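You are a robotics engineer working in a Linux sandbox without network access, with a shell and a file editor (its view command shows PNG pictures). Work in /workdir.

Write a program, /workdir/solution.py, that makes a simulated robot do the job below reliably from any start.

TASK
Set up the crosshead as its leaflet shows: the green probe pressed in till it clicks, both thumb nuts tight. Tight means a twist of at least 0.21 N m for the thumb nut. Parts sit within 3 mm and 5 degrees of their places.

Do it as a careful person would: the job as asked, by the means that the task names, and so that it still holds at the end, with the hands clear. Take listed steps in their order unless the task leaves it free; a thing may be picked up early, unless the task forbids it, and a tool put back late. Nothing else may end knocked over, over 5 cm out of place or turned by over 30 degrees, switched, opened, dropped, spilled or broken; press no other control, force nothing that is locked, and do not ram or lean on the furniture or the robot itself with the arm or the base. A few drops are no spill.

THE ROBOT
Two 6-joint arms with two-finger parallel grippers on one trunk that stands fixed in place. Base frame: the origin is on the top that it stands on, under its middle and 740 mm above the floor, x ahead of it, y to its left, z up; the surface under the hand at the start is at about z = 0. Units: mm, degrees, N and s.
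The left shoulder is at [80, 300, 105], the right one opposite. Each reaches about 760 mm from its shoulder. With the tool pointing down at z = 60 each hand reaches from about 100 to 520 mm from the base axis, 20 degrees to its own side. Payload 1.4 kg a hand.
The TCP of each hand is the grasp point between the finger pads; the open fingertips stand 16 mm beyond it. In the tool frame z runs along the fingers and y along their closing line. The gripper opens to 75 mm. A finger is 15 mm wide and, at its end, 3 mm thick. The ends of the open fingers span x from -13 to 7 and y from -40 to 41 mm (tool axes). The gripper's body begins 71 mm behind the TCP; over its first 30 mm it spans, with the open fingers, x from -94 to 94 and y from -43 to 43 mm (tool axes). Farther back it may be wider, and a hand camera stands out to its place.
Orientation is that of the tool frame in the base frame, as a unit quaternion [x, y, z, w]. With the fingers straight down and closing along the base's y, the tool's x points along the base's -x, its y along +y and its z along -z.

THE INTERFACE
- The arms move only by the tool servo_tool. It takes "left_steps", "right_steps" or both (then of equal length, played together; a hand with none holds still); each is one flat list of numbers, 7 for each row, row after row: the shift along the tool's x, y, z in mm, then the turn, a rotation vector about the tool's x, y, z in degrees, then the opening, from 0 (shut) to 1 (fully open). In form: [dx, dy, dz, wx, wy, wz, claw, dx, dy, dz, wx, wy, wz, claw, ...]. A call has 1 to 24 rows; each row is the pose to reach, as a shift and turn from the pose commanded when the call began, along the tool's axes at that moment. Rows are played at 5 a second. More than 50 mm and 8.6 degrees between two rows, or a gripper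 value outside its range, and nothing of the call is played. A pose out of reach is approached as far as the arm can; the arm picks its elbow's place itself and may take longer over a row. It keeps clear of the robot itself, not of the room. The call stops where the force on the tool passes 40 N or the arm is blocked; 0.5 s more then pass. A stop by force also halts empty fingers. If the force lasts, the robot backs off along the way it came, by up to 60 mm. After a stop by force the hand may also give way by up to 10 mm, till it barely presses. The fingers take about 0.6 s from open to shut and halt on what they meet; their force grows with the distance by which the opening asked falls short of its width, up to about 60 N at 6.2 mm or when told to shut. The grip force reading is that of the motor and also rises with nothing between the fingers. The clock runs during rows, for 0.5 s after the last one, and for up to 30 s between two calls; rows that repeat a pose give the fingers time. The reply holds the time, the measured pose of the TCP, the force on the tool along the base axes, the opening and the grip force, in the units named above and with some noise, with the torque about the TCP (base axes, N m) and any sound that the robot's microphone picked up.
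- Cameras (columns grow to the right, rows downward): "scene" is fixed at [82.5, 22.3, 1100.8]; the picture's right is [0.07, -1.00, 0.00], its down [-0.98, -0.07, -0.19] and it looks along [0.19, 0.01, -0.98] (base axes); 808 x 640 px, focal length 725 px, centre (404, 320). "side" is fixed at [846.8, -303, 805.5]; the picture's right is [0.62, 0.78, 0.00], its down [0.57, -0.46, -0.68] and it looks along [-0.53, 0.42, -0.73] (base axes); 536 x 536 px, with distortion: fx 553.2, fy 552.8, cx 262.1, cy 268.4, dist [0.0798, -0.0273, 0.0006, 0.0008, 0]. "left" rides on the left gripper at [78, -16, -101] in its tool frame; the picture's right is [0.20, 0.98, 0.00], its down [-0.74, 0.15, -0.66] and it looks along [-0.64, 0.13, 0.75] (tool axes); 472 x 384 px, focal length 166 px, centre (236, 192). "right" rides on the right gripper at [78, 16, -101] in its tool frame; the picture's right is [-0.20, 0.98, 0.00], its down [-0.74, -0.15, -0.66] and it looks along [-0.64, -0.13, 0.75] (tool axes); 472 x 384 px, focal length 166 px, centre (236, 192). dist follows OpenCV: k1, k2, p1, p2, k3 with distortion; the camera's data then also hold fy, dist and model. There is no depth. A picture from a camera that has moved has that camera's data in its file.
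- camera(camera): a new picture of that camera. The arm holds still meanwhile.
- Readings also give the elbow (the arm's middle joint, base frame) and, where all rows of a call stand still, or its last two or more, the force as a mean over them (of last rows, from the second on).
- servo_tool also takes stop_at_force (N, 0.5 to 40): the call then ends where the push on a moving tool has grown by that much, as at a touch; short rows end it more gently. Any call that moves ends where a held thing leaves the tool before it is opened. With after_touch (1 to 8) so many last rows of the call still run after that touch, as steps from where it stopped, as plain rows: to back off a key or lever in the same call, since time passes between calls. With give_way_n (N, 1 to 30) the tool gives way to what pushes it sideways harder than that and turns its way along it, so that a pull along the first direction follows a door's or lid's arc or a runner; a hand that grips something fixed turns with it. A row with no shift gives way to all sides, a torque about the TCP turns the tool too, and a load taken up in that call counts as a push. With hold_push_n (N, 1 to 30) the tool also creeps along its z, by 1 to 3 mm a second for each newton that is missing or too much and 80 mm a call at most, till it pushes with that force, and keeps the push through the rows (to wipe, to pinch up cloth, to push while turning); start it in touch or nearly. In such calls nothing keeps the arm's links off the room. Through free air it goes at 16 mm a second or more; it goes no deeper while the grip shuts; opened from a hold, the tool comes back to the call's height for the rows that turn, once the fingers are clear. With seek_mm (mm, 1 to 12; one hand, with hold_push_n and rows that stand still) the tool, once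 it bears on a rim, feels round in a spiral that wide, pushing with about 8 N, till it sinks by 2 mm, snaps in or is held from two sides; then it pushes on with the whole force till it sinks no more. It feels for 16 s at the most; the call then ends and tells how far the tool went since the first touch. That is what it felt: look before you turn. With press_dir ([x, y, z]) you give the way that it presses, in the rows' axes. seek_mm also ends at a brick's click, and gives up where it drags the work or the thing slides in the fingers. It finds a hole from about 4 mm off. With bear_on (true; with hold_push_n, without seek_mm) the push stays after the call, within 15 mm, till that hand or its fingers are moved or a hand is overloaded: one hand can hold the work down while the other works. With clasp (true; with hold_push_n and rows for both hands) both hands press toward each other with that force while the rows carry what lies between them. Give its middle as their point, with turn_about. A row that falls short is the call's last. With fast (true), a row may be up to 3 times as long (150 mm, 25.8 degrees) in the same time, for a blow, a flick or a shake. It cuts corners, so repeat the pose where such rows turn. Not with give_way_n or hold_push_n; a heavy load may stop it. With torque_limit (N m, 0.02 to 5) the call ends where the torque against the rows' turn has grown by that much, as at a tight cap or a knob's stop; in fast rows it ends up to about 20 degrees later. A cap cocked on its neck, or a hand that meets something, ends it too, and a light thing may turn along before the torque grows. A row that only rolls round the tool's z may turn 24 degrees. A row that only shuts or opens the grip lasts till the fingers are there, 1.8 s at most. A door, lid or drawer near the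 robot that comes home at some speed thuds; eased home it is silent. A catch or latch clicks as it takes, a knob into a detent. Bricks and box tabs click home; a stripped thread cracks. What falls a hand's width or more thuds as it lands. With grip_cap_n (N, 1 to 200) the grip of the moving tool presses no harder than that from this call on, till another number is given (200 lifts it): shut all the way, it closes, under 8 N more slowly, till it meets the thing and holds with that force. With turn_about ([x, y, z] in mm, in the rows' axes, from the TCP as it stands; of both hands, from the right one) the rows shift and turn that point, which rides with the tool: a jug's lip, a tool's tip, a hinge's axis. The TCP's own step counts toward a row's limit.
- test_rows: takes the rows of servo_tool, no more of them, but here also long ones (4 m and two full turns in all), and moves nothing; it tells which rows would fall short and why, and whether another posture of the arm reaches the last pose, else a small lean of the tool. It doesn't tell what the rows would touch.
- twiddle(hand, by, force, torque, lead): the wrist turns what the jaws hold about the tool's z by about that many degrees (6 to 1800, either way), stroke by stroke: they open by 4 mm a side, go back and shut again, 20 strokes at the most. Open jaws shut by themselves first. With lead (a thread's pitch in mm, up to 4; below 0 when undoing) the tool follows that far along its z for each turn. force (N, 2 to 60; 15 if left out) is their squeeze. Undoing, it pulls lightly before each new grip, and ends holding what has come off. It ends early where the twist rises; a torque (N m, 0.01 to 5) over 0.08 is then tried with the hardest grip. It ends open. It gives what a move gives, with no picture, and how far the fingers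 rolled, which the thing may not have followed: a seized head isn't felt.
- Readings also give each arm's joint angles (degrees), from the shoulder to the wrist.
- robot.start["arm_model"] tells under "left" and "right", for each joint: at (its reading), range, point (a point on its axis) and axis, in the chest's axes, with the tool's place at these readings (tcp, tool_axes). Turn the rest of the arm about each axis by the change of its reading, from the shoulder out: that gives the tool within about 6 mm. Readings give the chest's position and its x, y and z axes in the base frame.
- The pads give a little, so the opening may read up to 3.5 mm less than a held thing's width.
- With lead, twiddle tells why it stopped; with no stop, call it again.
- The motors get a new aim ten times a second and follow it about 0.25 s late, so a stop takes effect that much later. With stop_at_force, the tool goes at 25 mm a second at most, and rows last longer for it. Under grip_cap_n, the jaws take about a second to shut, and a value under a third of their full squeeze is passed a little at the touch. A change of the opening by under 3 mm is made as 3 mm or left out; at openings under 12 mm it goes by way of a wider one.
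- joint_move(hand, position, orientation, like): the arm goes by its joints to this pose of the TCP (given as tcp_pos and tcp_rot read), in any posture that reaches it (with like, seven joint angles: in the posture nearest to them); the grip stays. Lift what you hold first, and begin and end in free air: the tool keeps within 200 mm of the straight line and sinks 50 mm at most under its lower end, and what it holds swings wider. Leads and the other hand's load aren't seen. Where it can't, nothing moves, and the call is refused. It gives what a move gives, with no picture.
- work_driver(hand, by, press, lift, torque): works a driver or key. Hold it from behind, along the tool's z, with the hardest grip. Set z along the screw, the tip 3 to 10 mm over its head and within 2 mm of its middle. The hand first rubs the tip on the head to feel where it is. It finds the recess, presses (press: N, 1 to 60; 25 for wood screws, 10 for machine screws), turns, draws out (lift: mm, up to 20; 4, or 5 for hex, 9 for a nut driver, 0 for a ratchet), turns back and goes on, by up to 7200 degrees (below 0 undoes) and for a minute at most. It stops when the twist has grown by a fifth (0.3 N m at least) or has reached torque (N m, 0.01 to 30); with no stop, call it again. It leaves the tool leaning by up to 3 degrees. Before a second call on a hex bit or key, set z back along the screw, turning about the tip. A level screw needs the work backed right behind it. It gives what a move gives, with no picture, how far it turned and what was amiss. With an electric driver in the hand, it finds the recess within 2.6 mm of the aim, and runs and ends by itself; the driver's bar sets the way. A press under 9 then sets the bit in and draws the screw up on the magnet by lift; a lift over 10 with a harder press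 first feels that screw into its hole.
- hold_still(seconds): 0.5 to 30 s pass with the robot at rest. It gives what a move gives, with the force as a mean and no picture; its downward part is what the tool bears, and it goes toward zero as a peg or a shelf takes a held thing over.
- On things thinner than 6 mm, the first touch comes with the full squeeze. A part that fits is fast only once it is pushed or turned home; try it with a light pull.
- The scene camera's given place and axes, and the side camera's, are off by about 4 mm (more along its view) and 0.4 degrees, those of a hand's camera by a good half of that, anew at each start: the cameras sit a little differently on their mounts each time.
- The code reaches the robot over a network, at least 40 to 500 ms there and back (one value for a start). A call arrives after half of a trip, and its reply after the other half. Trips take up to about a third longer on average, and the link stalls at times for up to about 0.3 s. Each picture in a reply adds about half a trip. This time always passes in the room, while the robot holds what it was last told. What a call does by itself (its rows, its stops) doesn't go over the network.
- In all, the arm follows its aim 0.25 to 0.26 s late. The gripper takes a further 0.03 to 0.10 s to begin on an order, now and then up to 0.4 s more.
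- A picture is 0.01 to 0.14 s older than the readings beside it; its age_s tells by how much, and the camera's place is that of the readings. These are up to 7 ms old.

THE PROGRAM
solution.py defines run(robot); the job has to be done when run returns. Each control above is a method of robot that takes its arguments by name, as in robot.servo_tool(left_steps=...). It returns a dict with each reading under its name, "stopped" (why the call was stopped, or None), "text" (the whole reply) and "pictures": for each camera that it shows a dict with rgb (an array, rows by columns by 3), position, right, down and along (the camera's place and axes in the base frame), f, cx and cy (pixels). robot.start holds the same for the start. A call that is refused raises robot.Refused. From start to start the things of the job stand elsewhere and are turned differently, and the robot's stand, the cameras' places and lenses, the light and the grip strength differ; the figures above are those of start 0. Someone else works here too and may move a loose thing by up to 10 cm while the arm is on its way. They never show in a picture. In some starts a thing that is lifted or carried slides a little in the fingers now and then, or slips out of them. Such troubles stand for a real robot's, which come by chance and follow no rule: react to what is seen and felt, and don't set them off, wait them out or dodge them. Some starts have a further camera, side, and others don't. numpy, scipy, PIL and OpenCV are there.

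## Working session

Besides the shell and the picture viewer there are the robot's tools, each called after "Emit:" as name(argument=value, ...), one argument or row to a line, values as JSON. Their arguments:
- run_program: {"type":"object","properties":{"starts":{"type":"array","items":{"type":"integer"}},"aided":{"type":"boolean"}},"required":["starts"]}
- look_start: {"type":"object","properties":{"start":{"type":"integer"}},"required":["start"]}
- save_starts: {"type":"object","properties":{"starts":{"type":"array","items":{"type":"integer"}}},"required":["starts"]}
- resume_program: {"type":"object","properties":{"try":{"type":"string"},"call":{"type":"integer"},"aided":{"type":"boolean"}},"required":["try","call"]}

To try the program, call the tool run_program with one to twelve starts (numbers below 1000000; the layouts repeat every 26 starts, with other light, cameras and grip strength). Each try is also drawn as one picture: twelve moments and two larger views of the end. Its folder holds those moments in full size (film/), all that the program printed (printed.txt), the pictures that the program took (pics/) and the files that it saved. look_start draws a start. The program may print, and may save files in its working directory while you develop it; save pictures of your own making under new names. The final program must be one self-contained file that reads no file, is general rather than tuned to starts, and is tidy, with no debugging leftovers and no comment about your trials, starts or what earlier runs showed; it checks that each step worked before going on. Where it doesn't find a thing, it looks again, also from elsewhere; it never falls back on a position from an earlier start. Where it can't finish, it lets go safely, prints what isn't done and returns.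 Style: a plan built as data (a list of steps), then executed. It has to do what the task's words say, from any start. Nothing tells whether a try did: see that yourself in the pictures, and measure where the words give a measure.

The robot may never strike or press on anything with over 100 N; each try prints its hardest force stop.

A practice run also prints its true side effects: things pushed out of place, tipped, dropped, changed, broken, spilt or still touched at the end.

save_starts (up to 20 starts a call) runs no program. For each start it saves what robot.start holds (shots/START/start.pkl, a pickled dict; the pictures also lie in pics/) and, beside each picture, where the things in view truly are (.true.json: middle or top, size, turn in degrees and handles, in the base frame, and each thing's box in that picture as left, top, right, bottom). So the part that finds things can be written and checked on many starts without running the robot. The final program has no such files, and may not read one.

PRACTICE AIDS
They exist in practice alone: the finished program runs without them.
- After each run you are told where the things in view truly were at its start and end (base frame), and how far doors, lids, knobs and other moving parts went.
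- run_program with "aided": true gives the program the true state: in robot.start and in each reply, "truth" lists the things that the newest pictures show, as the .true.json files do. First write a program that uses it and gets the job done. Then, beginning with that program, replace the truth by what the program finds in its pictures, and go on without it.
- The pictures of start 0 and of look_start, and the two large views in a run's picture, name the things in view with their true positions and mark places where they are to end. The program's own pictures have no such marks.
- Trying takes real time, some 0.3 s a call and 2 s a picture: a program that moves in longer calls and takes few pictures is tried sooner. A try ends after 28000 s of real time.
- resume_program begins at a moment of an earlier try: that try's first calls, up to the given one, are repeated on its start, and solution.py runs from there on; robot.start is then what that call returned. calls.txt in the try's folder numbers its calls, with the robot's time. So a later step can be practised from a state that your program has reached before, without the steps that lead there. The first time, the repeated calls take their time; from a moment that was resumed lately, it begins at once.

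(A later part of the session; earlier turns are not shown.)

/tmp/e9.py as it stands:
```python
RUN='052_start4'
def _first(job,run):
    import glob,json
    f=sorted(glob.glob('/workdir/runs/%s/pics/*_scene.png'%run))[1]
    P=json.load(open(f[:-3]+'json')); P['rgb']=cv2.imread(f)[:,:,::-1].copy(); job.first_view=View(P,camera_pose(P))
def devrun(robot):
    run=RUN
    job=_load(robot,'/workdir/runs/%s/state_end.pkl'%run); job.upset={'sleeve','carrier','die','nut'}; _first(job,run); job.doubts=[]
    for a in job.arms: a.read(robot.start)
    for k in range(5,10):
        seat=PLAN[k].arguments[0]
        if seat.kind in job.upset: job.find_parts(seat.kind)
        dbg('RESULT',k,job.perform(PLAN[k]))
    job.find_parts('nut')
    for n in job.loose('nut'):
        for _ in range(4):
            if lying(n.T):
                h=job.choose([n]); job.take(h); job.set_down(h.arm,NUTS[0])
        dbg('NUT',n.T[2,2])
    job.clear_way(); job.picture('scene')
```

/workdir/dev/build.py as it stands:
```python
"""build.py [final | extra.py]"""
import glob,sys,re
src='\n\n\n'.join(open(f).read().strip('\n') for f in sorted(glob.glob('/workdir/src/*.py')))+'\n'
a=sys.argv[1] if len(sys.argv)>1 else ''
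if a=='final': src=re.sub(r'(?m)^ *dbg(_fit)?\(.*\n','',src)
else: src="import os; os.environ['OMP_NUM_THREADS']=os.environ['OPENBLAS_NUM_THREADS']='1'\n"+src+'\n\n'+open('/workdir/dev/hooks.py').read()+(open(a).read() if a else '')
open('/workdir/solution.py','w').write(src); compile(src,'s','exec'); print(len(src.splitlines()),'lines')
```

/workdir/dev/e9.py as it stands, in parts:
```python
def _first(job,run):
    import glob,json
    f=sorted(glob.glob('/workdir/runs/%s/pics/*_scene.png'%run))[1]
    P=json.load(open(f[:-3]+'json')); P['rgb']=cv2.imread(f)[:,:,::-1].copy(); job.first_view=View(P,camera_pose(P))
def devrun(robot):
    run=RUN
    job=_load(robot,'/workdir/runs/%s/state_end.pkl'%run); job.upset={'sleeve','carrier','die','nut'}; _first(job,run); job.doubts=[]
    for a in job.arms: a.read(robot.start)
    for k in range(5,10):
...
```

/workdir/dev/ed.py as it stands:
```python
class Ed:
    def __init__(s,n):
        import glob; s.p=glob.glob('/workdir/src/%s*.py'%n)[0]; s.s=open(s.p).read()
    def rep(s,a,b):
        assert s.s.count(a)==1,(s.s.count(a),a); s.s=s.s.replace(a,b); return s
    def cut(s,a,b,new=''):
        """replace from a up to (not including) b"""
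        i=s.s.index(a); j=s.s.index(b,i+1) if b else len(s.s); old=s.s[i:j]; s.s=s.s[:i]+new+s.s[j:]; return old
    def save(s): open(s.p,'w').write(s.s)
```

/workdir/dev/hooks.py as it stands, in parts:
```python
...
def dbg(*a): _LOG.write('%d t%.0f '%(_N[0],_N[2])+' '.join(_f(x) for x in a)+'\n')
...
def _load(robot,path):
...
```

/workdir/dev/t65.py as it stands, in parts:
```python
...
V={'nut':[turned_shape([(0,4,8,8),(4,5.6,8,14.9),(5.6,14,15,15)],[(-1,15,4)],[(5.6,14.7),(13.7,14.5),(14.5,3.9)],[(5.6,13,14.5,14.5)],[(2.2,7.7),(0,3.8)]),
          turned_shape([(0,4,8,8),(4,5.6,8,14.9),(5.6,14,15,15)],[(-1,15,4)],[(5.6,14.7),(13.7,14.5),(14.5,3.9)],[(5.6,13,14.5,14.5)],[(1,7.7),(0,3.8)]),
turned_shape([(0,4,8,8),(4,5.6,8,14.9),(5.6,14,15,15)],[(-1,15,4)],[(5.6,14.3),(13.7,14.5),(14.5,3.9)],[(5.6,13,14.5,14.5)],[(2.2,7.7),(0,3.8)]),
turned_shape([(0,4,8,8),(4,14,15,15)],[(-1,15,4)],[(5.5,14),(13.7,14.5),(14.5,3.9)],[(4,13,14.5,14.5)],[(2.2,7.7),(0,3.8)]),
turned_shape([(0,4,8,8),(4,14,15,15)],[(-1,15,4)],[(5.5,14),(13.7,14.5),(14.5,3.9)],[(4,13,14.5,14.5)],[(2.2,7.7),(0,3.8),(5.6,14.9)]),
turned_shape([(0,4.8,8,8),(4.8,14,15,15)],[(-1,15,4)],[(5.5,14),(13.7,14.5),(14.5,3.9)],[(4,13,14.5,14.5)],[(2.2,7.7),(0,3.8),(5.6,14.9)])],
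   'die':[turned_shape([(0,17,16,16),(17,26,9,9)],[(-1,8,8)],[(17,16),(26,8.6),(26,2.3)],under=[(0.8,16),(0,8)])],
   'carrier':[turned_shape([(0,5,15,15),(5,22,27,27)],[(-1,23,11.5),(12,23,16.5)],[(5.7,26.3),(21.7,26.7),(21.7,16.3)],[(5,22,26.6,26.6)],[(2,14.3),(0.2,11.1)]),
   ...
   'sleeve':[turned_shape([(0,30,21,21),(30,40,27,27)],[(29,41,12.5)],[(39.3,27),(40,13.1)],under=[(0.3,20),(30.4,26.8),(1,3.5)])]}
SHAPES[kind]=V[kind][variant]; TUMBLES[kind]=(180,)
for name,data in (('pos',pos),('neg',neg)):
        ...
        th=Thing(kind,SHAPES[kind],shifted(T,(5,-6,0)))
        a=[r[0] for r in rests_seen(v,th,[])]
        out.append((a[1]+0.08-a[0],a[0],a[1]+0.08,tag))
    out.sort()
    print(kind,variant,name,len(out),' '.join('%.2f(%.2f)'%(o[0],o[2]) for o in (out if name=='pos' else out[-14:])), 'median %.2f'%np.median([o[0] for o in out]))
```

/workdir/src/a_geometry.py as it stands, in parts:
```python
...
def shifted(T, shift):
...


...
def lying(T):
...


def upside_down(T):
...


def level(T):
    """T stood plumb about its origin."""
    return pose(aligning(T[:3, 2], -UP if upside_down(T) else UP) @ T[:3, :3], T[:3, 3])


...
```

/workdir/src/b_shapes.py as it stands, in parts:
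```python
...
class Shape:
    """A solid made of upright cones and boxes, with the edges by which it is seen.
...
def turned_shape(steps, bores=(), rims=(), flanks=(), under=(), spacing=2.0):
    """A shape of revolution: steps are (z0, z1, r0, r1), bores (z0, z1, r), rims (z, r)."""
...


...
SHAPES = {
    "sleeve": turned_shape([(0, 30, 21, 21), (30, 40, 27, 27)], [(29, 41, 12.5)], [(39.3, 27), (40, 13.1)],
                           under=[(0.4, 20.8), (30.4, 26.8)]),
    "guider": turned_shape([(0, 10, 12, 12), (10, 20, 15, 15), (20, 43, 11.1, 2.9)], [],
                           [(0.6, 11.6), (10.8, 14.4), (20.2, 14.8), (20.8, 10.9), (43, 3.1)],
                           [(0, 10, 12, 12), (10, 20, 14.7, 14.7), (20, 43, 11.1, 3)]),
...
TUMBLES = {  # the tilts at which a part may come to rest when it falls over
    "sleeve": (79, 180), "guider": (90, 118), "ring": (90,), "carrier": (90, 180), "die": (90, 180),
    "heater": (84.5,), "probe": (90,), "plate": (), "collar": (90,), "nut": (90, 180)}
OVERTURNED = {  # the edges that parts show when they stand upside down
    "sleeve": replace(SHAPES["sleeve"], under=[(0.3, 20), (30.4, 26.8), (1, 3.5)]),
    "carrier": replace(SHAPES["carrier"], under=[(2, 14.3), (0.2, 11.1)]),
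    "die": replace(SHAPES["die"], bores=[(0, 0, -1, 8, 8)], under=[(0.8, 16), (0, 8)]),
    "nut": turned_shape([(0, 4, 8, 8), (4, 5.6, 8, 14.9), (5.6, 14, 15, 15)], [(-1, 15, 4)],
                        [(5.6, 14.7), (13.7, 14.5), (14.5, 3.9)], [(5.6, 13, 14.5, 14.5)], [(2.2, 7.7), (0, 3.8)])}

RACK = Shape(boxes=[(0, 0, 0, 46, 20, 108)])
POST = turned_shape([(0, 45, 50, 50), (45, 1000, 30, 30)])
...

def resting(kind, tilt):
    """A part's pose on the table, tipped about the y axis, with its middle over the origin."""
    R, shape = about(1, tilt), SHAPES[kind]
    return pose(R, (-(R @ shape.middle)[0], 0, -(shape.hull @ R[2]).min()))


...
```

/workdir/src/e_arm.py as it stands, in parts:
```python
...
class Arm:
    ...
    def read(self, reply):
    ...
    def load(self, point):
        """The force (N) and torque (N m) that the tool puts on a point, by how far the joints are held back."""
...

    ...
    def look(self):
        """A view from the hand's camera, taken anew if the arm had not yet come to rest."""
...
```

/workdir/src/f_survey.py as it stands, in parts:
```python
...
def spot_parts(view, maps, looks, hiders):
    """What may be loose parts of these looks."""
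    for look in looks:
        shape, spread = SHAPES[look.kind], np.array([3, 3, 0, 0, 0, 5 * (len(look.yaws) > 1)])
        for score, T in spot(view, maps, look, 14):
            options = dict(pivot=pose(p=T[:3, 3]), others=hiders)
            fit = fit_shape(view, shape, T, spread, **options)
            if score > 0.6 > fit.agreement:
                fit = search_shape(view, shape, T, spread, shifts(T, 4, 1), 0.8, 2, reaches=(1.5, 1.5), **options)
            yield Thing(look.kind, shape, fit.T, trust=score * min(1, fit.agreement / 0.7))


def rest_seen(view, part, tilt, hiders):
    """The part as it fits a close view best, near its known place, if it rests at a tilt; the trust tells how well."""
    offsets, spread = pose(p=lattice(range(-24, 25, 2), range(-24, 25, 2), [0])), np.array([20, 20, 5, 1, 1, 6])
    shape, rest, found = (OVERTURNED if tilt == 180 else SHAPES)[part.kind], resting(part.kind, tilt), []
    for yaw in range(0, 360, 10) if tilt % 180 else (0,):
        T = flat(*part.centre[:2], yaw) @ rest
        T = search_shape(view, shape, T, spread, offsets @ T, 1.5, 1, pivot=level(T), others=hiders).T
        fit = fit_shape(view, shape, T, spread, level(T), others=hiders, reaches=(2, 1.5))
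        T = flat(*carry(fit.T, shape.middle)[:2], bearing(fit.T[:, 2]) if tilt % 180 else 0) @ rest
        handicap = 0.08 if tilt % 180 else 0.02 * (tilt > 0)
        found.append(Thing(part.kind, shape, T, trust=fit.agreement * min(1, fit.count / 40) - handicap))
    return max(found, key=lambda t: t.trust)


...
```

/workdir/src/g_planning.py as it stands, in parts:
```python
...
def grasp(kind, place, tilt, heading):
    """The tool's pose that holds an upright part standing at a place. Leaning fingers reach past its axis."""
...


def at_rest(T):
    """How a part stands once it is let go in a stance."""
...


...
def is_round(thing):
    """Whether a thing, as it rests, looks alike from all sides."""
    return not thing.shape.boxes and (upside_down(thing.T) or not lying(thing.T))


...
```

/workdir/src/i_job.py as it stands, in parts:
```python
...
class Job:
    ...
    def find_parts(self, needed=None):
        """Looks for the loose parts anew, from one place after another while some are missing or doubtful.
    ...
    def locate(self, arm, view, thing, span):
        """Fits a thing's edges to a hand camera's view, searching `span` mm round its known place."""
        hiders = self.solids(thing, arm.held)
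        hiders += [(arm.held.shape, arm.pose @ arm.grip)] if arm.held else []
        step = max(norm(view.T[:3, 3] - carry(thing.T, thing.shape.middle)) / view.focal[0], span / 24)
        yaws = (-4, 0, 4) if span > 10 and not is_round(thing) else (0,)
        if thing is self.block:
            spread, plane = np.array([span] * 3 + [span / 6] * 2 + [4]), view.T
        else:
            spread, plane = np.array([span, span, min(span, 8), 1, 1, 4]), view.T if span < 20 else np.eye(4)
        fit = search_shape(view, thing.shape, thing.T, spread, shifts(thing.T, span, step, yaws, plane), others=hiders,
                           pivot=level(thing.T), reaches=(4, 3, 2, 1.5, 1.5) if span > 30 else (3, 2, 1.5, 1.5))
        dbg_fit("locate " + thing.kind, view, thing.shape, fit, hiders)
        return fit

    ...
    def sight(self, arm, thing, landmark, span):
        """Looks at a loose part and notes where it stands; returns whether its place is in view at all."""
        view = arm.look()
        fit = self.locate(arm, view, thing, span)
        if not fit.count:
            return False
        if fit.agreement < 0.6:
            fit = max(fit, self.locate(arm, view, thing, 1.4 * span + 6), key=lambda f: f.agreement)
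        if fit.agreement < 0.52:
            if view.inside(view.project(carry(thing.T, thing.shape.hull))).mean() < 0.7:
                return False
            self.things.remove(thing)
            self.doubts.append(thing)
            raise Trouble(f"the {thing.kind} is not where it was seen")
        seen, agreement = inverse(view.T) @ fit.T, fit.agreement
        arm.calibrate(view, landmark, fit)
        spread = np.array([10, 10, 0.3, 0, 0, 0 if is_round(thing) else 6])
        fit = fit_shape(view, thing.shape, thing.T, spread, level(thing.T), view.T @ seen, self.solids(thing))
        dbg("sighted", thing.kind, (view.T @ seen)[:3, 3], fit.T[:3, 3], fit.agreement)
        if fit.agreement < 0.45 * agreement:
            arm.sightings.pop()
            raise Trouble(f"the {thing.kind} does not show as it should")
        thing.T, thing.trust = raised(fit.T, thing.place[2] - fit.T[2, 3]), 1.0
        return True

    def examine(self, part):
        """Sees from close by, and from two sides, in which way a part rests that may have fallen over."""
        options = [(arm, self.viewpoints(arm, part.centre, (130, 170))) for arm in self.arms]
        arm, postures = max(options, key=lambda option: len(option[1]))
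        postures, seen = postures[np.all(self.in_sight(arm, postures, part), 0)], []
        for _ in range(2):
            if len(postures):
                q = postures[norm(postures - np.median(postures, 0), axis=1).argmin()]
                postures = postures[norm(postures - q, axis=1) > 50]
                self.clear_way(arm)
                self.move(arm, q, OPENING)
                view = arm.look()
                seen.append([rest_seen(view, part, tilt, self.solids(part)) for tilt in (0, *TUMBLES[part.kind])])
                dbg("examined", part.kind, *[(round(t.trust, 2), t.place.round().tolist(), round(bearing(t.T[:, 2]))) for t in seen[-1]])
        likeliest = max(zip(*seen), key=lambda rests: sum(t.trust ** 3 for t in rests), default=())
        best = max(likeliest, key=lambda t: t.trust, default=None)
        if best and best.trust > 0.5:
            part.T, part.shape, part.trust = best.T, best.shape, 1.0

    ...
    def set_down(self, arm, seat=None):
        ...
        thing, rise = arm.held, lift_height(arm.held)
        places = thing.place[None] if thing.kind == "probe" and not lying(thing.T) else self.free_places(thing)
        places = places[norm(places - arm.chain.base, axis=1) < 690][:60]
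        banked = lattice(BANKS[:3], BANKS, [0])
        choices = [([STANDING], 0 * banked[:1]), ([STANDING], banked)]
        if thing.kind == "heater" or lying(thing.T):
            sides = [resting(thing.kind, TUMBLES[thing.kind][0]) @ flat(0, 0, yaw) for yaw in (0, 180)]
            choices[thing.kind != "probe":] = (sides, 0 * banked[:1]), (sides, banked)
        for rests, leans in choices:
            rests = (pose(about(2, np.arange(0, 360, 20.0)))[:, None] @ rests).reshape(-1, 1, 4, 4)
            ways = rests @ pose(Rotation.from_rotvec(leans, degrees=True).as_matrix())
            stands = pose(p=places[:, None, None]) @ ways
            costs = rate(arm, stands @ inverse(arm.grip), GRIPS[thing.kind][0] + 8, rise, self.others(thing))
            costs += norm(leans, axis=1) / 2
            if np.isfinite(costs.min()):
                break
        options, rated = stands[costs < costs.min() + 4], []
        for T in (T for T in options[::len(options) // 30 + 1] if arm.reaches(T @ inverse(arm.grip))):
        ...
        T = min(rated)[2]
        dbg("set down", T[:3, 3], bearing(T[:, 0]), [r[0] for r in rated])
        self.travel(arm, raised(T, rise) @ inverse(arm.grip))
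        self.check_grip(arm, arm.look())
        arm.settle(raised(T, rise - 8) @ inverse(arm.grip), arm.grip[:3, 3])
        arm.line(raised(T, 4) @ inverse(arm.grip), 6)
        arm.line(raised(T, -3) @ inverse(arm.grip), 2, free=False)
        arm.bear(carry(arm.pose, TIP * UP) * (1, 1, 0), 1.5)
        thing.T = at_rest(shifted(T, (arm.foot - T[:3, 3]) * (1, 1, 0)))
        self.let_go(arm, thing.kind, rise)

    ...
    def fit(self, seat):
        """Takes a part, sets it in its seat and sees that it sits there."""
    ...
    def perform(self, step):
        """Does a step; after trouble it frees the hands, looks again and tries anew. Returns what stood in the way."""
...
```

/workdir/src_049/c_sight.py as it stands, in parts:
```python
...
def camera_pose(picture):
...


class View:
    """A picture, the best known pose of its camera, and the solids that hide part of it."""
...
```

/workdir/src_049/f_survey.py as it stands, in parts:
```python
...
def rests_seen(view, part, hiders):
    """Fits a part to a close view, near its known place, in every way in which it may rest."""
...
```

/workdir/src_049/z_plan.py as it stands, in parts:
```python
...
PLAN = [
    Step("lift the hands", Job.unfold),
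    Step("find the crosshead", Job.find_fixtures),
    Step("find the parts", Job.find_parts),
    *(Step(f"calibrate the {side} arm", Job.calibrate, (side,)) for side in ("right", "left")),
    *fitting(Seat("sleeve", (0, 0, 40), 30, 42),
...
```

```bash
cd /workdir/dev; cat > /tmp/e.py <<'E'
from ed import Ed
e=Ed('g_')
e.rep('''        tilts = np.r_[135:156:2.5, 225:246:2.5]
        return grasp(kind, np.zeros(3), tilts, 0), np.abs(np.abs(tilts - 192) - 44) / 3
''','''        tilts = np.r_[135:156:2.5, -135:-114:2.5]
        return grasp(kind, np.zeros(3), tilts, 0), np.minimum(np.abs(tilts - 148), np.abs(tilts + 124)) / 3
''')
e.save()
E
PYTHONPATH=.:$PYTHONPATH python /tmp/e.py
python - <<'E'
s=open('t65.py').read()
s=s.replace("under=[(0.8,16),(0,8)])],","""under=[(0.8,16),(0,8)]),
turned_shape([(0,17,16,16),(17,26,9,9)],[(-1,8,8)],[],under=[(0.8,16),(0,8)]),
turned_shape([(0,17,16,16),(17,26,9,9)],[(-1,8,8)],[],under=[(0.5,15.8),(0,7.8)])],""")
s=s.replace("SHAPES[kind]=V[kind][variant]; TUMBLES[kind]=(180,)","OVERTURNED[kind]=V[kind][variant] if variant>=0 else OVERTURNED[kind]")
s=s.replace("a=[r[0] for r in rests_seen(v,th,[])]","a=[rest_seen(v,th,t,[]).trust for t in (0,180)]; a[1]-=0.08")
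open('t65.py','w').write(s)
E
rm /tmp/t65_*; for k in "die 0" "die 1" "die 2" "nut -1" "carrier -1" "sleeve -1"; do python t65.py $k > "/tmp/t65_$k.txt" 2>&1 & done; wait; cat /tmp/t65_*.txt
```

```text
carrier -1 pos 18 0.03(0.71) 0.06(0.84) 0.06(0.71) 0.07(0.74) 0.07(0.72) 0.10(0.76) 0.12(0.84) 0.12(0.78) 0.12(0.80) 0.13(0.80) 0.13(0.71) 0.15(0.78) 0.15(0.89) 0.16(0.76) 0.18(0.75) 0.18(0.80) 0.20(0.77) 0.25(0.84) median 0.13
carrier -1 neg 49 -0.13(0.62) -0.10(0.68) -0.09(0.54) -0.09(0.69) -0.09(0.55) -0.08(0.60) -0.08(0.70) -0.07(0.70) -0.07(0.65) -0.06(0.54) -0.06(0.71) -0.05(0.70) -0.01(0.73) -0.01(0.55) median -0.21
die 0 pos 12 -0.05(0.70) 0.01(0.71) 0.05(0.73) 0.07(0.77) 0.10(0.71) 0.10(0.79) 0.10(0.86) 0.11(0.70) 0.14(0.77) 0.19(0.79) 0.21(0.84) 0.28(0.84) median 0.10
die 0 neg 49 -0.46(0.41) -0.46(0.51) -0.46(0.54) -0.42(0.45) -0.41(0.52) -0.40(0.55) -0.39(0.54) -0.39(0.58) -0.39(0.55) -0.38(0.56) -0.37(0.54) -0.36(0.61) -0.35(0.60) -0.16(0.84) median -0.51
die 1 pos 12 0.14(0.73) 0.20(0.96) 0.23(0.98) 0.23(0.92) 0.25(0.88) 0.28(0.98) 0.28(0.98) 0.28(0.92) 0.29(0.98) 0.34(0.95) 0.37(0.98) 0.37(0.93) median 0.28
die 1 neg 49 -0.34(0.61) -0.33(0.64) -0.33(0.54) -0.31(0.65) -0.30(0.69) -0.30(0.70) -0.29(0.65) -0.27(0.60) -0.27(0.62) -0.25(0.71) -0.25(0.68) -0.24(0.74) -0.24(0.64) -0.23(0.77) median -0.40
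die 2 pos 12 0.19(0.88) 0.20(0.96) 0.21(0.96) 0.24(0.83) 0.25(0.94) 0.26(0.90) 0.28(0.98) 0.28(0.98) 0.28(0.89) 0.31(0.94) 0.37(0.98) 0.37(0.93) median 0.27
die 2 neg 49 -0.34(0.59) -0.32(0.67) -0.31(0.68) -0.31(0.66) -0.31(0.69) -0.31(0.56) -0.29(0.66) -0.29(0.71) -0.29(0.60) -0.27(0.67) -0.27(0.66) -0.25(0.63) -0.23(0.77) -0.22(0.66) median -0.45
nut -1 pos 15 -0.17(0.69) -0.09(0.74) -0.08(0.78) 0.00(0.84) 0.04(0.86) 0.07(0.93) 0.08(0.92) 0.09(0.91) 0.10(0.93) 0.12(0.93) 0.12(0.93) 0.13(0.94) 0.14(0.93) 0.15(0.83) 0.18(0.92) median 0.09
nut -1 neg 98 -0.27(0.70) -0.27(0.64) -0.26(0.61) -0.26(0.62) -0.25(0.62) -0.24(0.67) -0.24(0.75) -0.22(0.67) -0.22(0.33) -0.21(0.74) 0.03(0.62) 0.35(0.57) 0.35(0.57) 0.40(0.40) median -0.38
sleeve -1 pos 6 0.37(0.87) 0.40(0.86) 0.46(0.96) 0.46(0.97) 0.51(0.97) 0.51(0.96) median 0.46
sleeve -1 neg 56 -0.43(0.38) -0.42(0.26) -0.41(0.33) -0.40(0.33) -0.39(0.37) -0.38(0.40) -0.38(0.40) -0.38(0.38) -0.36(0.40) -0.36(0.31) -0.36(0.42) -0.36(0.34) -0.35(0.47) -0.34(0.46) median -0.50
```

```bash
cd /workdir/dev; python - <<'E'
s=open('t65.py').read()
s=s.replace("OVERTURNED[kind]=V","""B=[(0,4,8,8),(4,5.6,8,14.9),(5.6,14,15,15)]
V['nut']=[turned_shape(B,[(-1,15,4)],[(5.6,14.8)],[],[(2.2,7.7),(0,3.8)]),turned_shape(B,[(-1,15,4)],[(5.6,14.8)],[],[(2.2,7.7),(0,3.8)],spacing=4),
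turned_shape(B,[(-1,15,4)],[(5.6,14.9)],[],[(2.0,7.7),(0,3.7)],spacing=3),turned_shape(B,[(-1,15,4)],[(5.6,14.9)],[],[(0,3.7)],spacing=3)]
V['carrier']=[turned_shape([(0,5,15,15),(5,22,27,27)],[(-1,23,11.5)],[(5.5,26.5)],[],[(2,14.3),(0.2,11.1)]),turned_shape([(0,5,15,15),(5,22,27,27)],[(-1,23,11.5)],[(5.5,26.5)],[],[(0.2,11.1)])]
OVERTURNED[kind]=V""").replace("'%.2f(%.2f)'%(o[0],o[2])","'%.2f(%.2f)'%(o[0],o[2])+o[3]*(name=='neg' and bool(o[0]>0))")
open('t65.py','w').write(s)
E
rm /tmp/t65_*; for k in "nut 0" "nut 1" "nut 2" "nut 3" "carrier 0" "carrier 1"; do python t65.py $k > "/tmp/t65_$k.txt" 2>&1 & done; wait; cat /tmp/t65_*.txt
```

```text
carrier 0 pos 18 0.09(0.88) 0.14(0.81) 0.16(0.90) 0.20(0.87) 0.20(0.87) 0.23(0.95) 0.23(0.81) 0.24(0.91) 0.25(0.93) 0.25(0.85) 0.26(0.89) 0.27(0.95) 0.28(0.92) 0.28(0.87) 0.30(0.94) 0.30(0.95) 0.35(0.93) 0.37(0.94) median 0.25
carrier 0 neg 49 -0.13(0.61) -0.12(0.66) -0.12(0.51) -0.11(0.58) -0.11(0.67) -0.10(0.61) -0.10(0.67) -0.10(0.65) -0.07(0.62) -0.04(0.60) -0.03(0.73) -0.03(0.69) -0.02(0.59) 0.01(0.57)209:45 median -0.18
carrier 1 pos 18 0.06(0.73) 0.10(0.76) 0.17(0.95) 0.18(0.92) 0.21(0.83) 0.23(0.91) 0.25(0.98) 0.28(0.88) 0.28(0.85) 0.29(0.97) 0.30(0.95) 0.31(0.95) 0.31(0.98) 0.32(0.98) 0.32(0.95) 0.32(0.91) 0.33(0.89) 0.36(0.95) median 0.29
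carrier 1 neg 49 -0.10(0.64) -0.08(0.64) -0.06(0.57) -0.05(0.70) -0.05(0.72) -0.05(0.64) -0.04(0.64) -0.04(0.73) -0.03(0.61) -0.02(0.75) -0.02(0.70) 0.01(0.79)168:43 0.05(0.65)209:44 0.10(0.65)209:45 median -0.15
nut 0 pos 15 -0.02(0.84) -0.00(0.86) -0.00(0.82) -0.00(0.84) 0.03(0.86) 0.05(0.92) 0.09(0.91) 0.09(0.92) 0.11(0.95) 0.12(0.93) 0.12(0.93) 0.12(0.92) 0.13(0.94) 0.16(0.90) 0.18(0.86) median 0.09
nut 0 neg 98 -0.31(0.59) -0.31(0.29) -0.30(0.37) -0.30(0.36) -0.30(0.69) -0.29(0.59) -0.28(0.71) -0.28(0.66) -0.27(0.59) -0.26(0.63) -0.11(0.43) -0.02(-0.02) 0.10(0.32)201:178 0.13(0.35)201:177 median -0.44
nut 1 pos 15 -0.35(0.39) -0.11(0.57) -0.06(0.80) -0.06(0.77) -0.05(0.81) -0.00(0.83) 0.03(0.86) 0.05(0.87) 0.05(0.92) 0.07(0.90) 0.08(0.90) 0.10(0.91) 0.10(0.90) 0.10(0.94) 0.12(0.93) median 0.05
nut 1 neg 98 -0.40(0.53) -0.39(0.52) -0.39(0.56) -0.33(0.47) -0.31(0.56) -0.31(0.59) -0.25(0.61) -0.24(0.57) -0.21(0.45) -0.18(0.49) -0.14(0.40) -0.02(-0.02) 0.06(0.28)201:177 0.13(0.35)201:178 median -0.49
nut 2 pos 15 -0.20(0.48) -0.06(0.80) -0.05(0.78) -0.05(0.81) 0.03(0.85) 0.05(0.88) 0.06(0.92) 0.06(0.90) 0.08(0.89) 0.08(0.89) 0.08(0.88) 0.09(0.92) 0.09(0.91) 0.11(0.95) 0.20(0.93) median 0.06
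nut 2 neg 98 -0.38(0.21) -0.37(0.60) -0.37(0.50) -0.35(0.52) -0.33(0.57) -0.33(0.48) -0.31(0.67) -0.31(0.50) -0.25(0.43) -0.23(0.43) -0.12(0.42) -0.02(-0.02) 0.05(0.27)201:178 0.09(0.31)201:177 median -0.50
nut 3 pos 15 0.08(0.94) 0.09(0.92) 0.10(0.92) 0.12(0.98) 0.12(0.98) 0.14(0.98) 0.15(0.96) 0.15(0.98) 0.16(0.98) 0.16(0.98) 0.17(0.98) 0.17(0.98) 0.18(0.98) 0.20(0.94) 0.30(0.98) median 0.15
nut 3 neg 98 -0.32(0.65) -0.31(0.67) -0.27(0.60) -0.25(0.73) -0.22(0.68) -0.20(0.61) -0.19(0.46) -0.18(0.69) -0.17(0.51) -0.15(0.65) -0.05(0.50) -0.02(-0.02) 0.02(0.25)201:177 0.14(0.36)201:178 median -0.40
```

```bash
cd /workdir/dev; cat > /tmp/e.py <<'E'
from ed import Ed
e=Ed('b_')
e.cut('''OVERTURNED = {''','''RACK = Shape(''','''OVERTURNED = {  # the edges by which parts are known when they stand upside down
    "sleeve": replace(SHAPES["sleeve"], under=[(0.3, 20), (30.4, 26.8), (1, 3.5)]),
    "carrier": replace(SHAPES["carrier"], rims=[(0, 0, 5.5, 26.5, 0)], flanks=(), under=[(2, 14.3), (0.2, 11.1)]),
    "die": replace(SHAPES["die"], bores=[(0, 0, -1, 8, 8)], rims=(), under=[(0.6, 15.9), (0, 7.9)]),
    "nut": turned_shape([(0, 4, 8, 8), (4, 5.6, 8, 14.9), (5.6, 14, 15, 15)], [(-1, 15, 4)], [(5.6, 14.9)],
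                        under=[(0, 3.7)], spacing=3)}

''')
e.rep('''def resting(kind, tilt):''','''def shape_of(kind, T):
    return (OVERTURNED if upside_down(T) else SHAPES)[kind]


def resting(kind, tilt):''')
e.save()
e=Ed('f_')
e.rep('''    shape, rest, found = (OVERTURNED if tilt == 180 else SHAPES)[part.kind], resting(part.kind, tilt), []
''','''    rest, found = resting(part.kind, tilt), []
    shape = shape_of(part.kind, rest)
''')
e.rep("shape, spread = SHAPES[look.kind], np.array(","shape, spread = shape_of(look.kind, look.rest), np.array(")
e.save()
e=Ed('i_')
e.rep('''        for rests, leans in choices:
''','''        if upside_down(thing.T):
            choices.append(([resting(thing.kind, 180)], banked))
        for rests, leans in choices:
''')
e.rep('''        thing.T = at_rest(shifted(T, (arm.foot - T[:3, 3]) * (1, 1, 0)))
''','''        thing.T, thing.shape = at_rest(shifted(T, (arm.foot - T[:3, 3]) * (1, 1, 0))), shape_of(thing.kind, T)
''')
e.save()
E
PYTHONPATH=.:$PYTHONPATH python /tmp/e.py; rm /tmp/t65_*; for k in "nut -1" "carrier -1" "die -1"; do python t65.py $k > "/tmp/t65_$k.txt" 2>&1 & done; wait; cat /tmp/t65_*.txt; (echo "RUN='052_start9'"; cat e9.py) > /tmp/e9.py; cd ..; python dev/build.py /tmp/e9.py
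```

```text
carrier -1 pos 18 0.09(0.88) 0.14(0.81) 0.16(0.90) 0.20(0.87) 0.20(0.87) 0.23(0.95) 0.23(0.81) 0.24(0.91) 0.25(0.93) 0.25(0.85) 0.26(0.89) 0.27(0.95) 0.28(0.92) 0.28(0.87) 0.30(0.94) 0.30(0.95) 0.35(0.93) 0.37(0.94) median 0.25
carrier -1 neg 49 -0.13(0.61) -0.12(0.66) -0.12(0.51) -0.11(0.58) -0.11(0.67) -0.10(0.61) -0.10(0.67) -0.10(0.65) -0.07(0.62) -0.04(0.60) -0.03(0.73) -0.03(0.69) -0.02(0.59) 0.01(0.57)209:45 median -0.18
die -1 pos 12 0.16(0.75) 0.20(0.96) 0.21(0.96) 0.23(0.92) 0.28(0.98) 0.28(0.98) 0.28(0.92) 0.29(0.92) 0.29(0.98) 0.34(0.95) 0.37(0.98) 0.37(0.93) median 0.28
die -1 neg 49 -0.36(0.58) -0.35(0.61) -0.33(0.66) -0.31(0.68) -0.31(0.56) -0.30(0.70) -0.29(0.68) -0.29(0.60) -0.29(0.65) -0.26(0.69) -0.25(0.63) -0.25(0.68) -0.23(0.77) -0.22(0.66) median -0.42
nut -1 pos 15 0.08(0.94) 0.09(0.92) 0.10(0.92) 0.12(0.98) 0.12(0.98) 0.14(0.98) 0.15(0.96) 0.15(0.98) 0.16(0.98) 0.16(0.98) 0.17(0.98) 0.17(0.98) 0.18(0.98) 0.20(0.94) 0.30(0.98) median 0.15
nut -1 neg 98 -0.32(0.65) -0.31(0.67) -0.27(0.60) -0.25(0.73) -0.22(0.68) -0.20(0.61) -0.19(0.46) -0.18(0.69) -0.17(0.51) -0.15(0.65) -0.05(0.50) -0.02(-0.02) 0.02(0.25)201:177 0.14(0.36)201:178 median -0.40
2309 lines
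```

Emit:
resume_program(
  try="052_start9",
  call=285,
  aided=true,
)

```text
start 9: the program ran to its end; ended at 1723 s after 493 calls; force stops 0; side effects: none; picture: runs/054_start9/film.png
truly, at the start (base frame, mm): flow sleeve middle [300.0, 284.0, 20.0], turned 17.0 degrees; brass guider middle [165.0, 278.0, 22.0], turned -13.0 degrees; melt ring middle [487.0, 237.0, 8.0], turned -67.0 degrees; die carrier middle [187.0, 367.0, 11.0], turned 101.0 degrees; nosed die middle [332.0, 460.0, 13.0], turned -120.0 degrees; clamp plate middle [293.0, -29.0, 5.0], turned 166.0 degrees; thrust collar middle [414.0, -272.0, 5.0], turned -7.0 degrees; thrust collar middle [580.0, -61.0, 5.0], turned -75.0 degrees; cartridge heater middle [443.0, 98.0, 29.0], turned 3.0 degrees; cartridge heater middle [571.0, -160.0, 29.0], turned -6.0 degrees; cartridge heater middle [575.0, -112.0, 29.0], turned 162.0 degrees; cartridge heater middle [528.0, 51.0, 29.0], turned -7.0 degrees; thumb nut middle [468.0, 142.0, 7.0], turned -64.0 degrees; thumb nut middle [135.0, -41.0, 7.0], turned -26.0 degrees; heat probe middle [470.0, -5.0, 45.0], turned -90.0 degrees; crosshead leaflet middle [664.0, 184.0, 133.0], turned -93.0 degrees
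truly, at the end (base frame, mm): flow sleeve middle [325.0, 125.0, 60.0], turned 166.0 degrees; brass guider middle [325.0, 124.0, 90.0], turned -133.0 degrees; melt ring middle [324.0, 124.0, 88.0], turned -168.0 degrees; die carrier middle [324.0, 124.0, 101.0], turned -155.0 degrees; nosed die middle [324.0, 123.0, 117.0], turned -15.0 degrees; clamp plate middle [293.0, -29.0, 5.0], turned 166.0 degrees; thrust collar middle [414.0, -272.0, 5.0], turned -7.0 degrees; thrust collar middle [580.0, -61.0, 5.0], turned -75.0 degrees; cartridge heater middle [443.0, 98.0, 29.0], turned 3.0 degrees; cartridge heater middle [571.0, -160.0, 29.0], turned -6.0 degrees; cartridge heater middle [575.0, -112.0, 29.0], turned 162.0 degrees; cartridge heater middle [528.0, 51.0, 29.0], turned -7.0 degrees; thumb nut middle [468.0, 142.0, 7.0], turned -64.0 degrees; thumb nut middle [122.0, 70.0, 7.0], turned -134.0 degrees; heat probe middle [470.0, -5.0, 45.0], turned -90.0 degrees
p), width + 16, rise)
    ~~~~~~~~~~~~~^^^^^^^^^^^^^^^^^^^^^^^^^^^^^^^^^^^^^^^^^^^^^^^^^^^^^^^^^^^^^^^^^^^^^^^^^^^^
  File "solution.py", line 1804, in close_in
    self.sight(arm, thing, landmark, 7)
    ~~~~~~~~~~^^^^^^^^^^^^^^^^^^^^^^^^^
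  File "solution.py", line 1749, in sight
    raise Trouble(f"the {thing.kind} is not where it was seen")
<run_path>.Trouble: the nut is not where it was seen
```

```bash
cd /workdir; grep -E "TROUBLE|STOPPED| hold |found|examined|RESULT|set down|TRUTH (thumb|nosed|die|flow)|NUT|Error|rake|verified" runs/054_start9/log.txt | cut -c1-160 | grep -v "found .* of 1[0-9]"; tail -n 32 runs/054_start9/log.txt | cut -c1-150 | head -16
```

```text
320 t668 examined sleeve (0.25, [275.0, -237.0, 0.0], 0) (0.48, [281.0, -257.0, 21.0], 99) (0.24, [282.0, -241.0, 40.0], 0)
322 t672 examined sleeve (0.26, [272.0, -221.0, 0.0], 0) (0.49, [277.0, -259.0, 21.0], 97) (0.26, [278.0, -248.0, 40.0], 0)
322 t672 hold sleeve right 3.39 tilt 152 [ 2.92  0.   34.54] -250 bank -0.00
324 t680 TROUBLE the sleeve is not where it was seen
362 t819 examined sleeve (0.23, [274.0, -237.0, 0.0], 0) (0.51, [277.0, -258.0, 21.0], 96) (0.25, [284.0, -242.0, 40.0], 0)
364 t823 examined sleeve (0.31, [272.0, -221.0, 0.0], 0) (0.47, [277.0, -259.0, 21.0], 97) (0.17, [281.0, -249.0, 40.0], 0)
364 t823 hold sleeve right 13.54 tilt 68 [ 6.7   0.   37.08] -264 65 bank 0.00
412 t887 verified sleeve 0.59 57 0.32 [0.59 0.10 0.10 0.12 0.14 0.10 0.12 0.06 0.07 0.10 0.15]
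412 t887 RESULT 5 None
414 t887 hold guider left 18.19 tilt 3 [-0.98  0.   12.24] 30 -90 bank 0.00
442 t934 verified guider 0.73 100 0.31 [0.71 0.73 0.34 0.26 0.22]
442 t934 RESULT 6 None
442 t934 hold ring left 3.12 tilt 10 [-0.69  0.    3.96] -10 -80 bank 0.00
448 t942 TROUBLE the ring is not where it was seen
483 t1078 hold ring left 3.46 tilt 10 [-0.69  0.    3.96] 20 -80 bank 0.00
509 t1123 verified ring 0.81 99 -0.23 [0.77 0.81 0.26 0.34]
509 t1123 RESULT 7 None
516 t1151 examined carrier (0.66, [187.0, 147.0, 0.0], 0) (0.37, [158.0, 147.0, 27.0], 64) (0.95, [187.0, 147.0, 22.0], 0)
518 t1155 examined carrier (0.67, [189.0, 146.0, 0.0], 0) (0.3, [188.0, 148.0, 27.0], 107) (0.93, [188.0, 148.0, 22.0], 0)
519 t1155 hold carrier left 3.27 tilt 152 [ 2.92  0.   16.54] -140 bank 0.00
527 t1168 TRUTH flow sleeve [325. 125.  60.] 0
527 t1168 TRUTH die carrier [173. 137.  37.] 180
527 t1168 TRUTH nosed die [323. 412.  13.] 180
527 t1168 TRUTH thumb nut [468. 142.   7.] 0
527 t1168 TRUTH thumb nut [113. 166.   7.] 180
530 t1168 set down [ 244.5  -140.47   27.  ] 120.00 [99 99 99 99 99 99 99 99 99 99 99 99 99 99 99 99 99 10.16 99 99 99 99 99 8.89]
532 t1183 TRUTH die carrier [ 230. -143.   43.] 104
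541 t1194 hold carrier right 8.90 tilt 65 [ 6.5   0.   12.98] -60 80 bank 0.00
546 t1209 TRUTH die carrier [ 231. -154.   27.] 90
546 t1209 TROUBLE the carrier is not where it was seen
583 t1330 examined carrier (0.19, [248.0, -148.0, 0.0], 0) (0.78, [242.0, -138.0, 27.0], -62) (0.15, [260.0, -141.0, 22.0], 0)
585 t1335 examined carrier (0.22, [249.0, -144.0, 0.0], 0) (0.65, [240.0, -136.0, 27.0], -62) (0.14, [249.0, -133.0, 22.0], 0)
585 t1335 hold carrier right 8.70 tilt 55 [ 5.38  0.   12.51] -62 70 bank 0.00
595 t1352 TRUTH die carrier [ 230. -156.   75.] 89
598 t1361 TRUTH die carrier [318. 121. 123.] 5
600 t1363 TRUTH die carrier [323. 124. 106.] 3
607 t1370 TRUTH die carrier [324. 124. 102.] 2
611 t1375 verified carrier 0.56 101 -0.06 [0.56 0.28 0.27]
611 t1375 RESULT 8 None
618 t1400 examined die (0.6, [343.0, 421.0, 0.0], 0) (0.43, [331.0, 419.0, 16.0], 9) (0.94, [343.0, 421.0, 26.0], 0)
620 t1404 examined die (0.62, [344.0, 419.0, 0.0], 0) (0.39, [336.0, 409.0, 16.0], 59) (0.92, [343.0, 419.0, 26.0], 0)
620 t1404 hold die left 2.08 tilt 148 [ 3.58  0.   10.97] -230 bank -0.00
630 t1420 TRUTH nosed die [322. 412.  43.] 179
634 t1420 set down [169.96  68.36  16.  ] 45.01 [99 99 99 99 99 99 99 99 99 99 99 99 99 99 99 99 99 99 99 99 99 99 99 99 99 99 99 99 99]
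637 t1442 TRUTH nosed die [145.  51.  44.] 101
648 t1453 hold die left 10.84 tilt 110 [7.54 0.   7.95] -130 bank 0.02
650 t1458 TRUTH nosed die [149.  52.  16.] 90
652 t1461 TROUBLE the die is not where it was seen
693 t1586 examined die (0.42, [161.0, 59.0, 0.0], 0) (0.62, [172.0, 70.0, 16.0], -127) (0.37, [160.0, 63.0, 26.0], 0)
695 t1590 examined die (0.41, [166.0, 62.0, 0.0], 0) (0.49, [172.0, 70.0, 16.0], -129) (0.27, [164.0, 63.0, 26.0], 0)
702 t1590 hold die left 10.87 tilt 130 [5.95 0.   9.25] -127 bank 0.00
712 t1609 TRUTH nosed die [146.  55.  49.] 91
718 t1609 set down [ 333.5  -138.74   16.  ] -60.00 [12.09 99 12.32 99 99 99 99 99 99 99 9.86 99 99 10.73 11.95 9.51 9.30 9.57 99 9.44 99 14.72 99 99 10.59 99 8
720 t1620 TRUTH nosed die [ 319. -155.   48.] 92
728 t1630 hold die right 8.61 tilt 60 [ 6.    0.   15.26] -60 90 bank 0.00
733 t1645 TRUTH nosed die [ 322. -158.   15.] 90
742 t1656 TRUTH nosed die [ 321. -160.   49.] 90
745 t1664 TRUTH nosed die [321. 119. 130.] 1
749 t1667 TRUTH nosed die [323. 123. 124.] 1
756 t1674 TRUTH nosed die [324. 123. 117.] 1
760 t1679 verified die 0.84 36 0.14 [0.84 0.51 0.40 0.30]
760 t1679 RESULT 9 None
767 t1704 examined nut (0.97, [484.0, 149.0, 0.0], 0) (0.52, [477.0, 155.0, 15.0], -41) (0.63, [484.0, 148.0, 14.0], 0)
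769 t1708 examined nut (1.0, [485.0, 149.0, 0.0], 0) (0.45, [479.0, 161.0, 15.0], -66) (0.58, [485.0, 149.0, 14.0], 0)
771 t1713 examined nut (0.84, [128.0, 175.0, 0.0], 0) (0.57, [113.0, 174.0, 15.0], 17) (0.98, [129.0, 174.0, 14.0], 0)
773 t1717 examined nut (0.84, [130.0, 175.0, 0.0], 0) (0.52, [119.0, 185.0, 15.0], -38) (0.94, [129.0, 173.0, 14.0], 0)
773 t1717 NUT 1.00
774 t1717 hold nut left 3.15 tilt 152 [2.92 0.   9.54] -70 bank 0.00
778 t1723 TRUTH thumb nut [122.  70.   7.] 180
    h=job.choose([n]); job.take(h); job.set_down(h.arm,NUTS[0])
769 t1708 examined nut (1.0, [485.0, 149.0, 0.0], 0) (0.45, [479.0, 161.0, 15.0], -66) (0.58, [485.0, 149.0, 14.0], 0)
770 t1713 swept left [ 55.72 -28.17 122.82  75.21  91.38  15.36] [ 0.37 -0.18  0.32 -0.13  0.14 -0.21] [ 1.16 -0.09  0.33] False
771 t1713 examined nut (0.84, [128.0, 175.0, 0.0], 0) (0.57, [113.0, 174.0, 15.0], 17) (0.98, [129.0, 174.0, 14.0], 0)
772 t1717 swept left [ 63.82 -28.98 119.93  67.58  78.18 -34.62] [ 0.13 -0.22  0.33 -0.22 -0.33 -0.5 ] [-0.31  0.13  0.11] False
773 t1717 examined nut (0.84, [130.0, 175.0, 0.0], 0) (0.52, [119.0, 185.0, 15.0], -38) (0.94, [129.0, 173.0, 14.0], 0)
773 t1717 NUT 1.00
774 t1717 hold nut left 3.15 tilt 152 [2.92 0.   9.54] -70 bank 0.00
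775 t1721 swept left [ 65.16   9.7  111.04  81.58  92.34  -5.89] [-0.03  0.06 -0.18  0.2   0.29  0.45] [-0.83  0.05 -0.51] False
776 t1721 #79 locate nut agree 1.00 n 54
776 t1721 sighted nut [126.99 176.29  14.82] [126.89 176.27  14.01] 1.00
777 t1723 swept left [ 73.17  10.51 122.4   69.29  88.83   1.78] [ 0.27 -0.08  0.21 -0.19 -0.42  0.46] [ 1.15  0.83 -0.49] False
778 t1723 TRUTH thumb nut [122.  70.   7.] 180
778 t1723 #80 locate nut agree 0.04 n 52
778 t1723 #81 locate nut agree 0.09 n 50
778 t1723 Traceback (most recent call last):
  File "solution.py", line 2281, in run
```

```bash
cd /workdir; grep -h -B5 "is not where it was seen" runs/05[234]_start*/log.txt runs/049_start*/log.txt | grep -E "locate|TROUBLE" | cut -c1-100
```

```text
148 t310 #26 locate die agree 0.37 n 62
148 t310 #27 locate die agree 0.33 n 65
148 t310 TROUBLE the die is not where it was seen
222 t409 #36 locate sleeve agree 0.80 n 46
224 t411 #37 locate sleeve agree 0.47 n 90
224 t411 #38 locate sleeve agree 0.48 n 90
224 t411 TROUBLE the sleeve is not where it was seen
328 t696 #9 locate sleeve agree 0.39 n 85
328 t696 #10 locate sleeve agree 0.41 n 86
328 t696 TROUBLE the sleeve is not where it was seen
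477 t984 #45 locate carrier agree 0.30 n 129
477 t984 #46 locate carrier agree 0.33 n 129
477 t984 TROUBLE the carrier is not where it was seen
573 t1182 #63 locate die agree 0.51 n 74
573 t1182 #64 locate die agree 0.51 n 76
573 t1182 TROUBLE the die is not where it was seen
324 t680 #1 locate sleeve agree 0.36 n 82
324 t680 #2 locate sleeve agree 0.29 n 80
324 t680 TROUBLE the sleeve is not where it was seen
446 t940 #29 locate ring agree 0.67 n 137
448 t942 #30 locate ring agree 0.19 n 158
448 t942 #31 locate ring agree 0.19 n 160
448 t942 TROUBLE the ring is not where it was seen
546 t1209 #45 locate carrier agree 0.34 n 132
546 t1209 #46 locate carrier agree 0.36 n 135
546 t1209 TROUBLE the carrier is not where it was seen
650 t1458 #62 locate die agree 0.62 n 47
652 t1461 #63 locate die agree 0.47 n 56
652 t1461 #64 locate die agree 0.51 n 56
652 t1461 TROUBLE the die is not where it was seen
291 t703 #63 locate probe agree 0.22 n 27
291 t703 #64 locate probe agree 0.27 n 29
291 t703 TROUBLE the probe is not where it was seen
212 t437 #51 locate probe agree 0.76 n 89
214 t439 #52 locate probe agree 0.45 n 99
214 t439 #53 locate probe agree 0.49 n 98
214 t439 TROUBLE the probe is not where it was seen
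181 t491 #26 locate guider agree 0.20 n 81
181 t491 #27 locate guider agree 0.20 n 81
181 t491 TROUBLE the guider is not where it was seen
```

```bash
cd /workdir/dev; cat > /tmp/e.py <<'E'
from ed import Ed
e=Ed('i_')
e.rep("if best and best.trust > 0.5:","if best and best.trust > 0.43:")
e.rep("        if fit.agreement < 0.52:","        if fit.agreement < (0.44 if on_its_side(thing.T) else 0.52):")
e.rep("        yaws = (-4, 0, 4) if span > 10 and not is_round(thing) else (0,)\n","        yaws = (0,) if span <= 10 or is_round(thing) else range(-12, 13, 4) if lying(thing.T) else (-4, 0, 4)\n")
e.save()
e=Ed('a_')
e.rep('''def level(T):''','''def on_its_side(T):
    return lying(T) and not upside_down(T)


def level(T):''')
e.save()
e=Ed('g_')
e.rep("return not thing.shape.boxes and (upside_down(thing.T) or not lying(thing.T))","return not thing.shape.boxes and not on_its_side(thing.T)")
e.save()
E
PYTHONPATH=.:$PYTHONPATH python /tmp/e.py; grep -n "STATE" ../runs/051_start148/log.txt | tail -3; sed -n 801,803p ../runs/051_start148/calls.txt
cat > /tmp/e9.py <<'E'
def _first(job,run):
    import glob,json
    f=sorted(glob.glob('/workdir/runs/%s/pics/*_scene.png'%run))[1]
    P=json.load(open(f[:-3]+'json')); P['rgb']=cv2.imread(f)[:,:,::-1].copy(); job.first_view=View(P,camera_pose(P))
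def devrun(robot):
    run='051_start148'
    job=_load(robot,'/workdir/runs/%s/state_21.pkl'%run); job.upset={'nut'}; _first(job,run); job.doubts=[]
    for a in job.arms: a.read(robot.start); a.aim=a.q+a.bias; a.guessing=True; a.opening=min(a.width,75)
    job.find_parts('nut')
    for k in range(21,27): dbg('RESULT',k,job.perform(PLAN[k]))
E
cd ..; python dev/build.py /tmp/e9.py
```

```text
797:785 t1333 STATE 21 call 785
1137:1087 t1785 STATE 22 call 1087
1159:1151 t1923 STATE 23 call 1151
801 1363.6 s camera
802 1370.6 s servo_tool
803 1374.7 s servo_tool
2303 lines
```

Emit:
resume_program(
  try="051_start148",
  call=801,
  aided=true,
)

```text
start 148: the program ran to its end; ended at 2267 s after 473 calls; force stops 0; side effects: none; picture: runs/055_start148/film.png
truly, at the start (base frame, mm): flow sleeve middle [152.0, 72.0, 20.0], turned 133.0 degrees; brass guider middle [482.0, -45.0, 22.0], turned 157.0 degrees; melt ring middle [176.0, -43.0, 8.0], turned 8.0 degrees; die carrier middle [431.0, 38.0, 11.0], turned -169.0 degrees; nosed die middle [583.0, 110.0, 13.0], turned 9.0 degrees; clamp plate middle [160.0, -194.0, 5.0], turned 68.0 degrees; thrust collar middle [243.0, -340.0, 5.0], turned 119.0 degrees; thrust collar middle [529.0, -199.0, 5.0], turned 89.0 degrees; cartridge heater middle [290.0, -495.0, 29.0], turned 15.0 degrees; cartridge heater middle [392.0, -338.0, 29.0], turned 173.0 degrees; cartridge heater middle [114.0, -136.0, 7.0], turned -178.0 degrees; cartridge heater middle [611.0, -468.0, 29.0], turned 24.0 degrees; thumb nut middle [437.0, -200.0, 7.0], turned 87.0 degrees; thumb nut middle [519.0, -296.0, 7.0], turned 8.0 degrees; heat probe middle [470.0, -305.0, 45.0], turned -90.0 degrees; tooling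 clipboard middle [650.0, 305.0, 6.0], turned -83.0 degrees
truly, at the end (base frame, mm): flow sleeve middle [325.0, -175.0, 60.0], turned 138.0 degrees; brass guider middle [325.0, -175.0, 90.0], turned -143.0 degrees; melt ring middle [324.0, -175.0, 88.0], turned 14.0 degrees; die carrier middle [324.0, -174.0, 101.0], turned -137.0 degrees; nosed die middle [325.0, -174.0, 117.0], turned -63.0 degrees; clamp plate middle [325.0, -174.0, 126.0], turned 89.0 degrees; thrust collar middle [326.0, -134.0, 136.0], turned -177.0 degrees; thrust collar middle [325.0, -217.0, 135.0], turned 86.0 degrees; cartridge heater middle [365.0, -135.0, 61.0], turned 74.0 degrees; cartridge heater middle [365.0, -215.0, 61.0], turned 164.0 degrees; cartridge heater middle [285.0, -215.0, 61.0], turned -105.0 degrees; cartridge heater middle [285.0, -135.0, 61.0], turned 44.0 degrees; thumb nut middle [325.0, -217.0, 146.0], turned 178.0 degrees; thumb nut middle [325.0, -133.0, 147.0], turned 134.0 degrees; heat probe middle [283.0, -175.0, 69.0], turned -91.0 degrees
```

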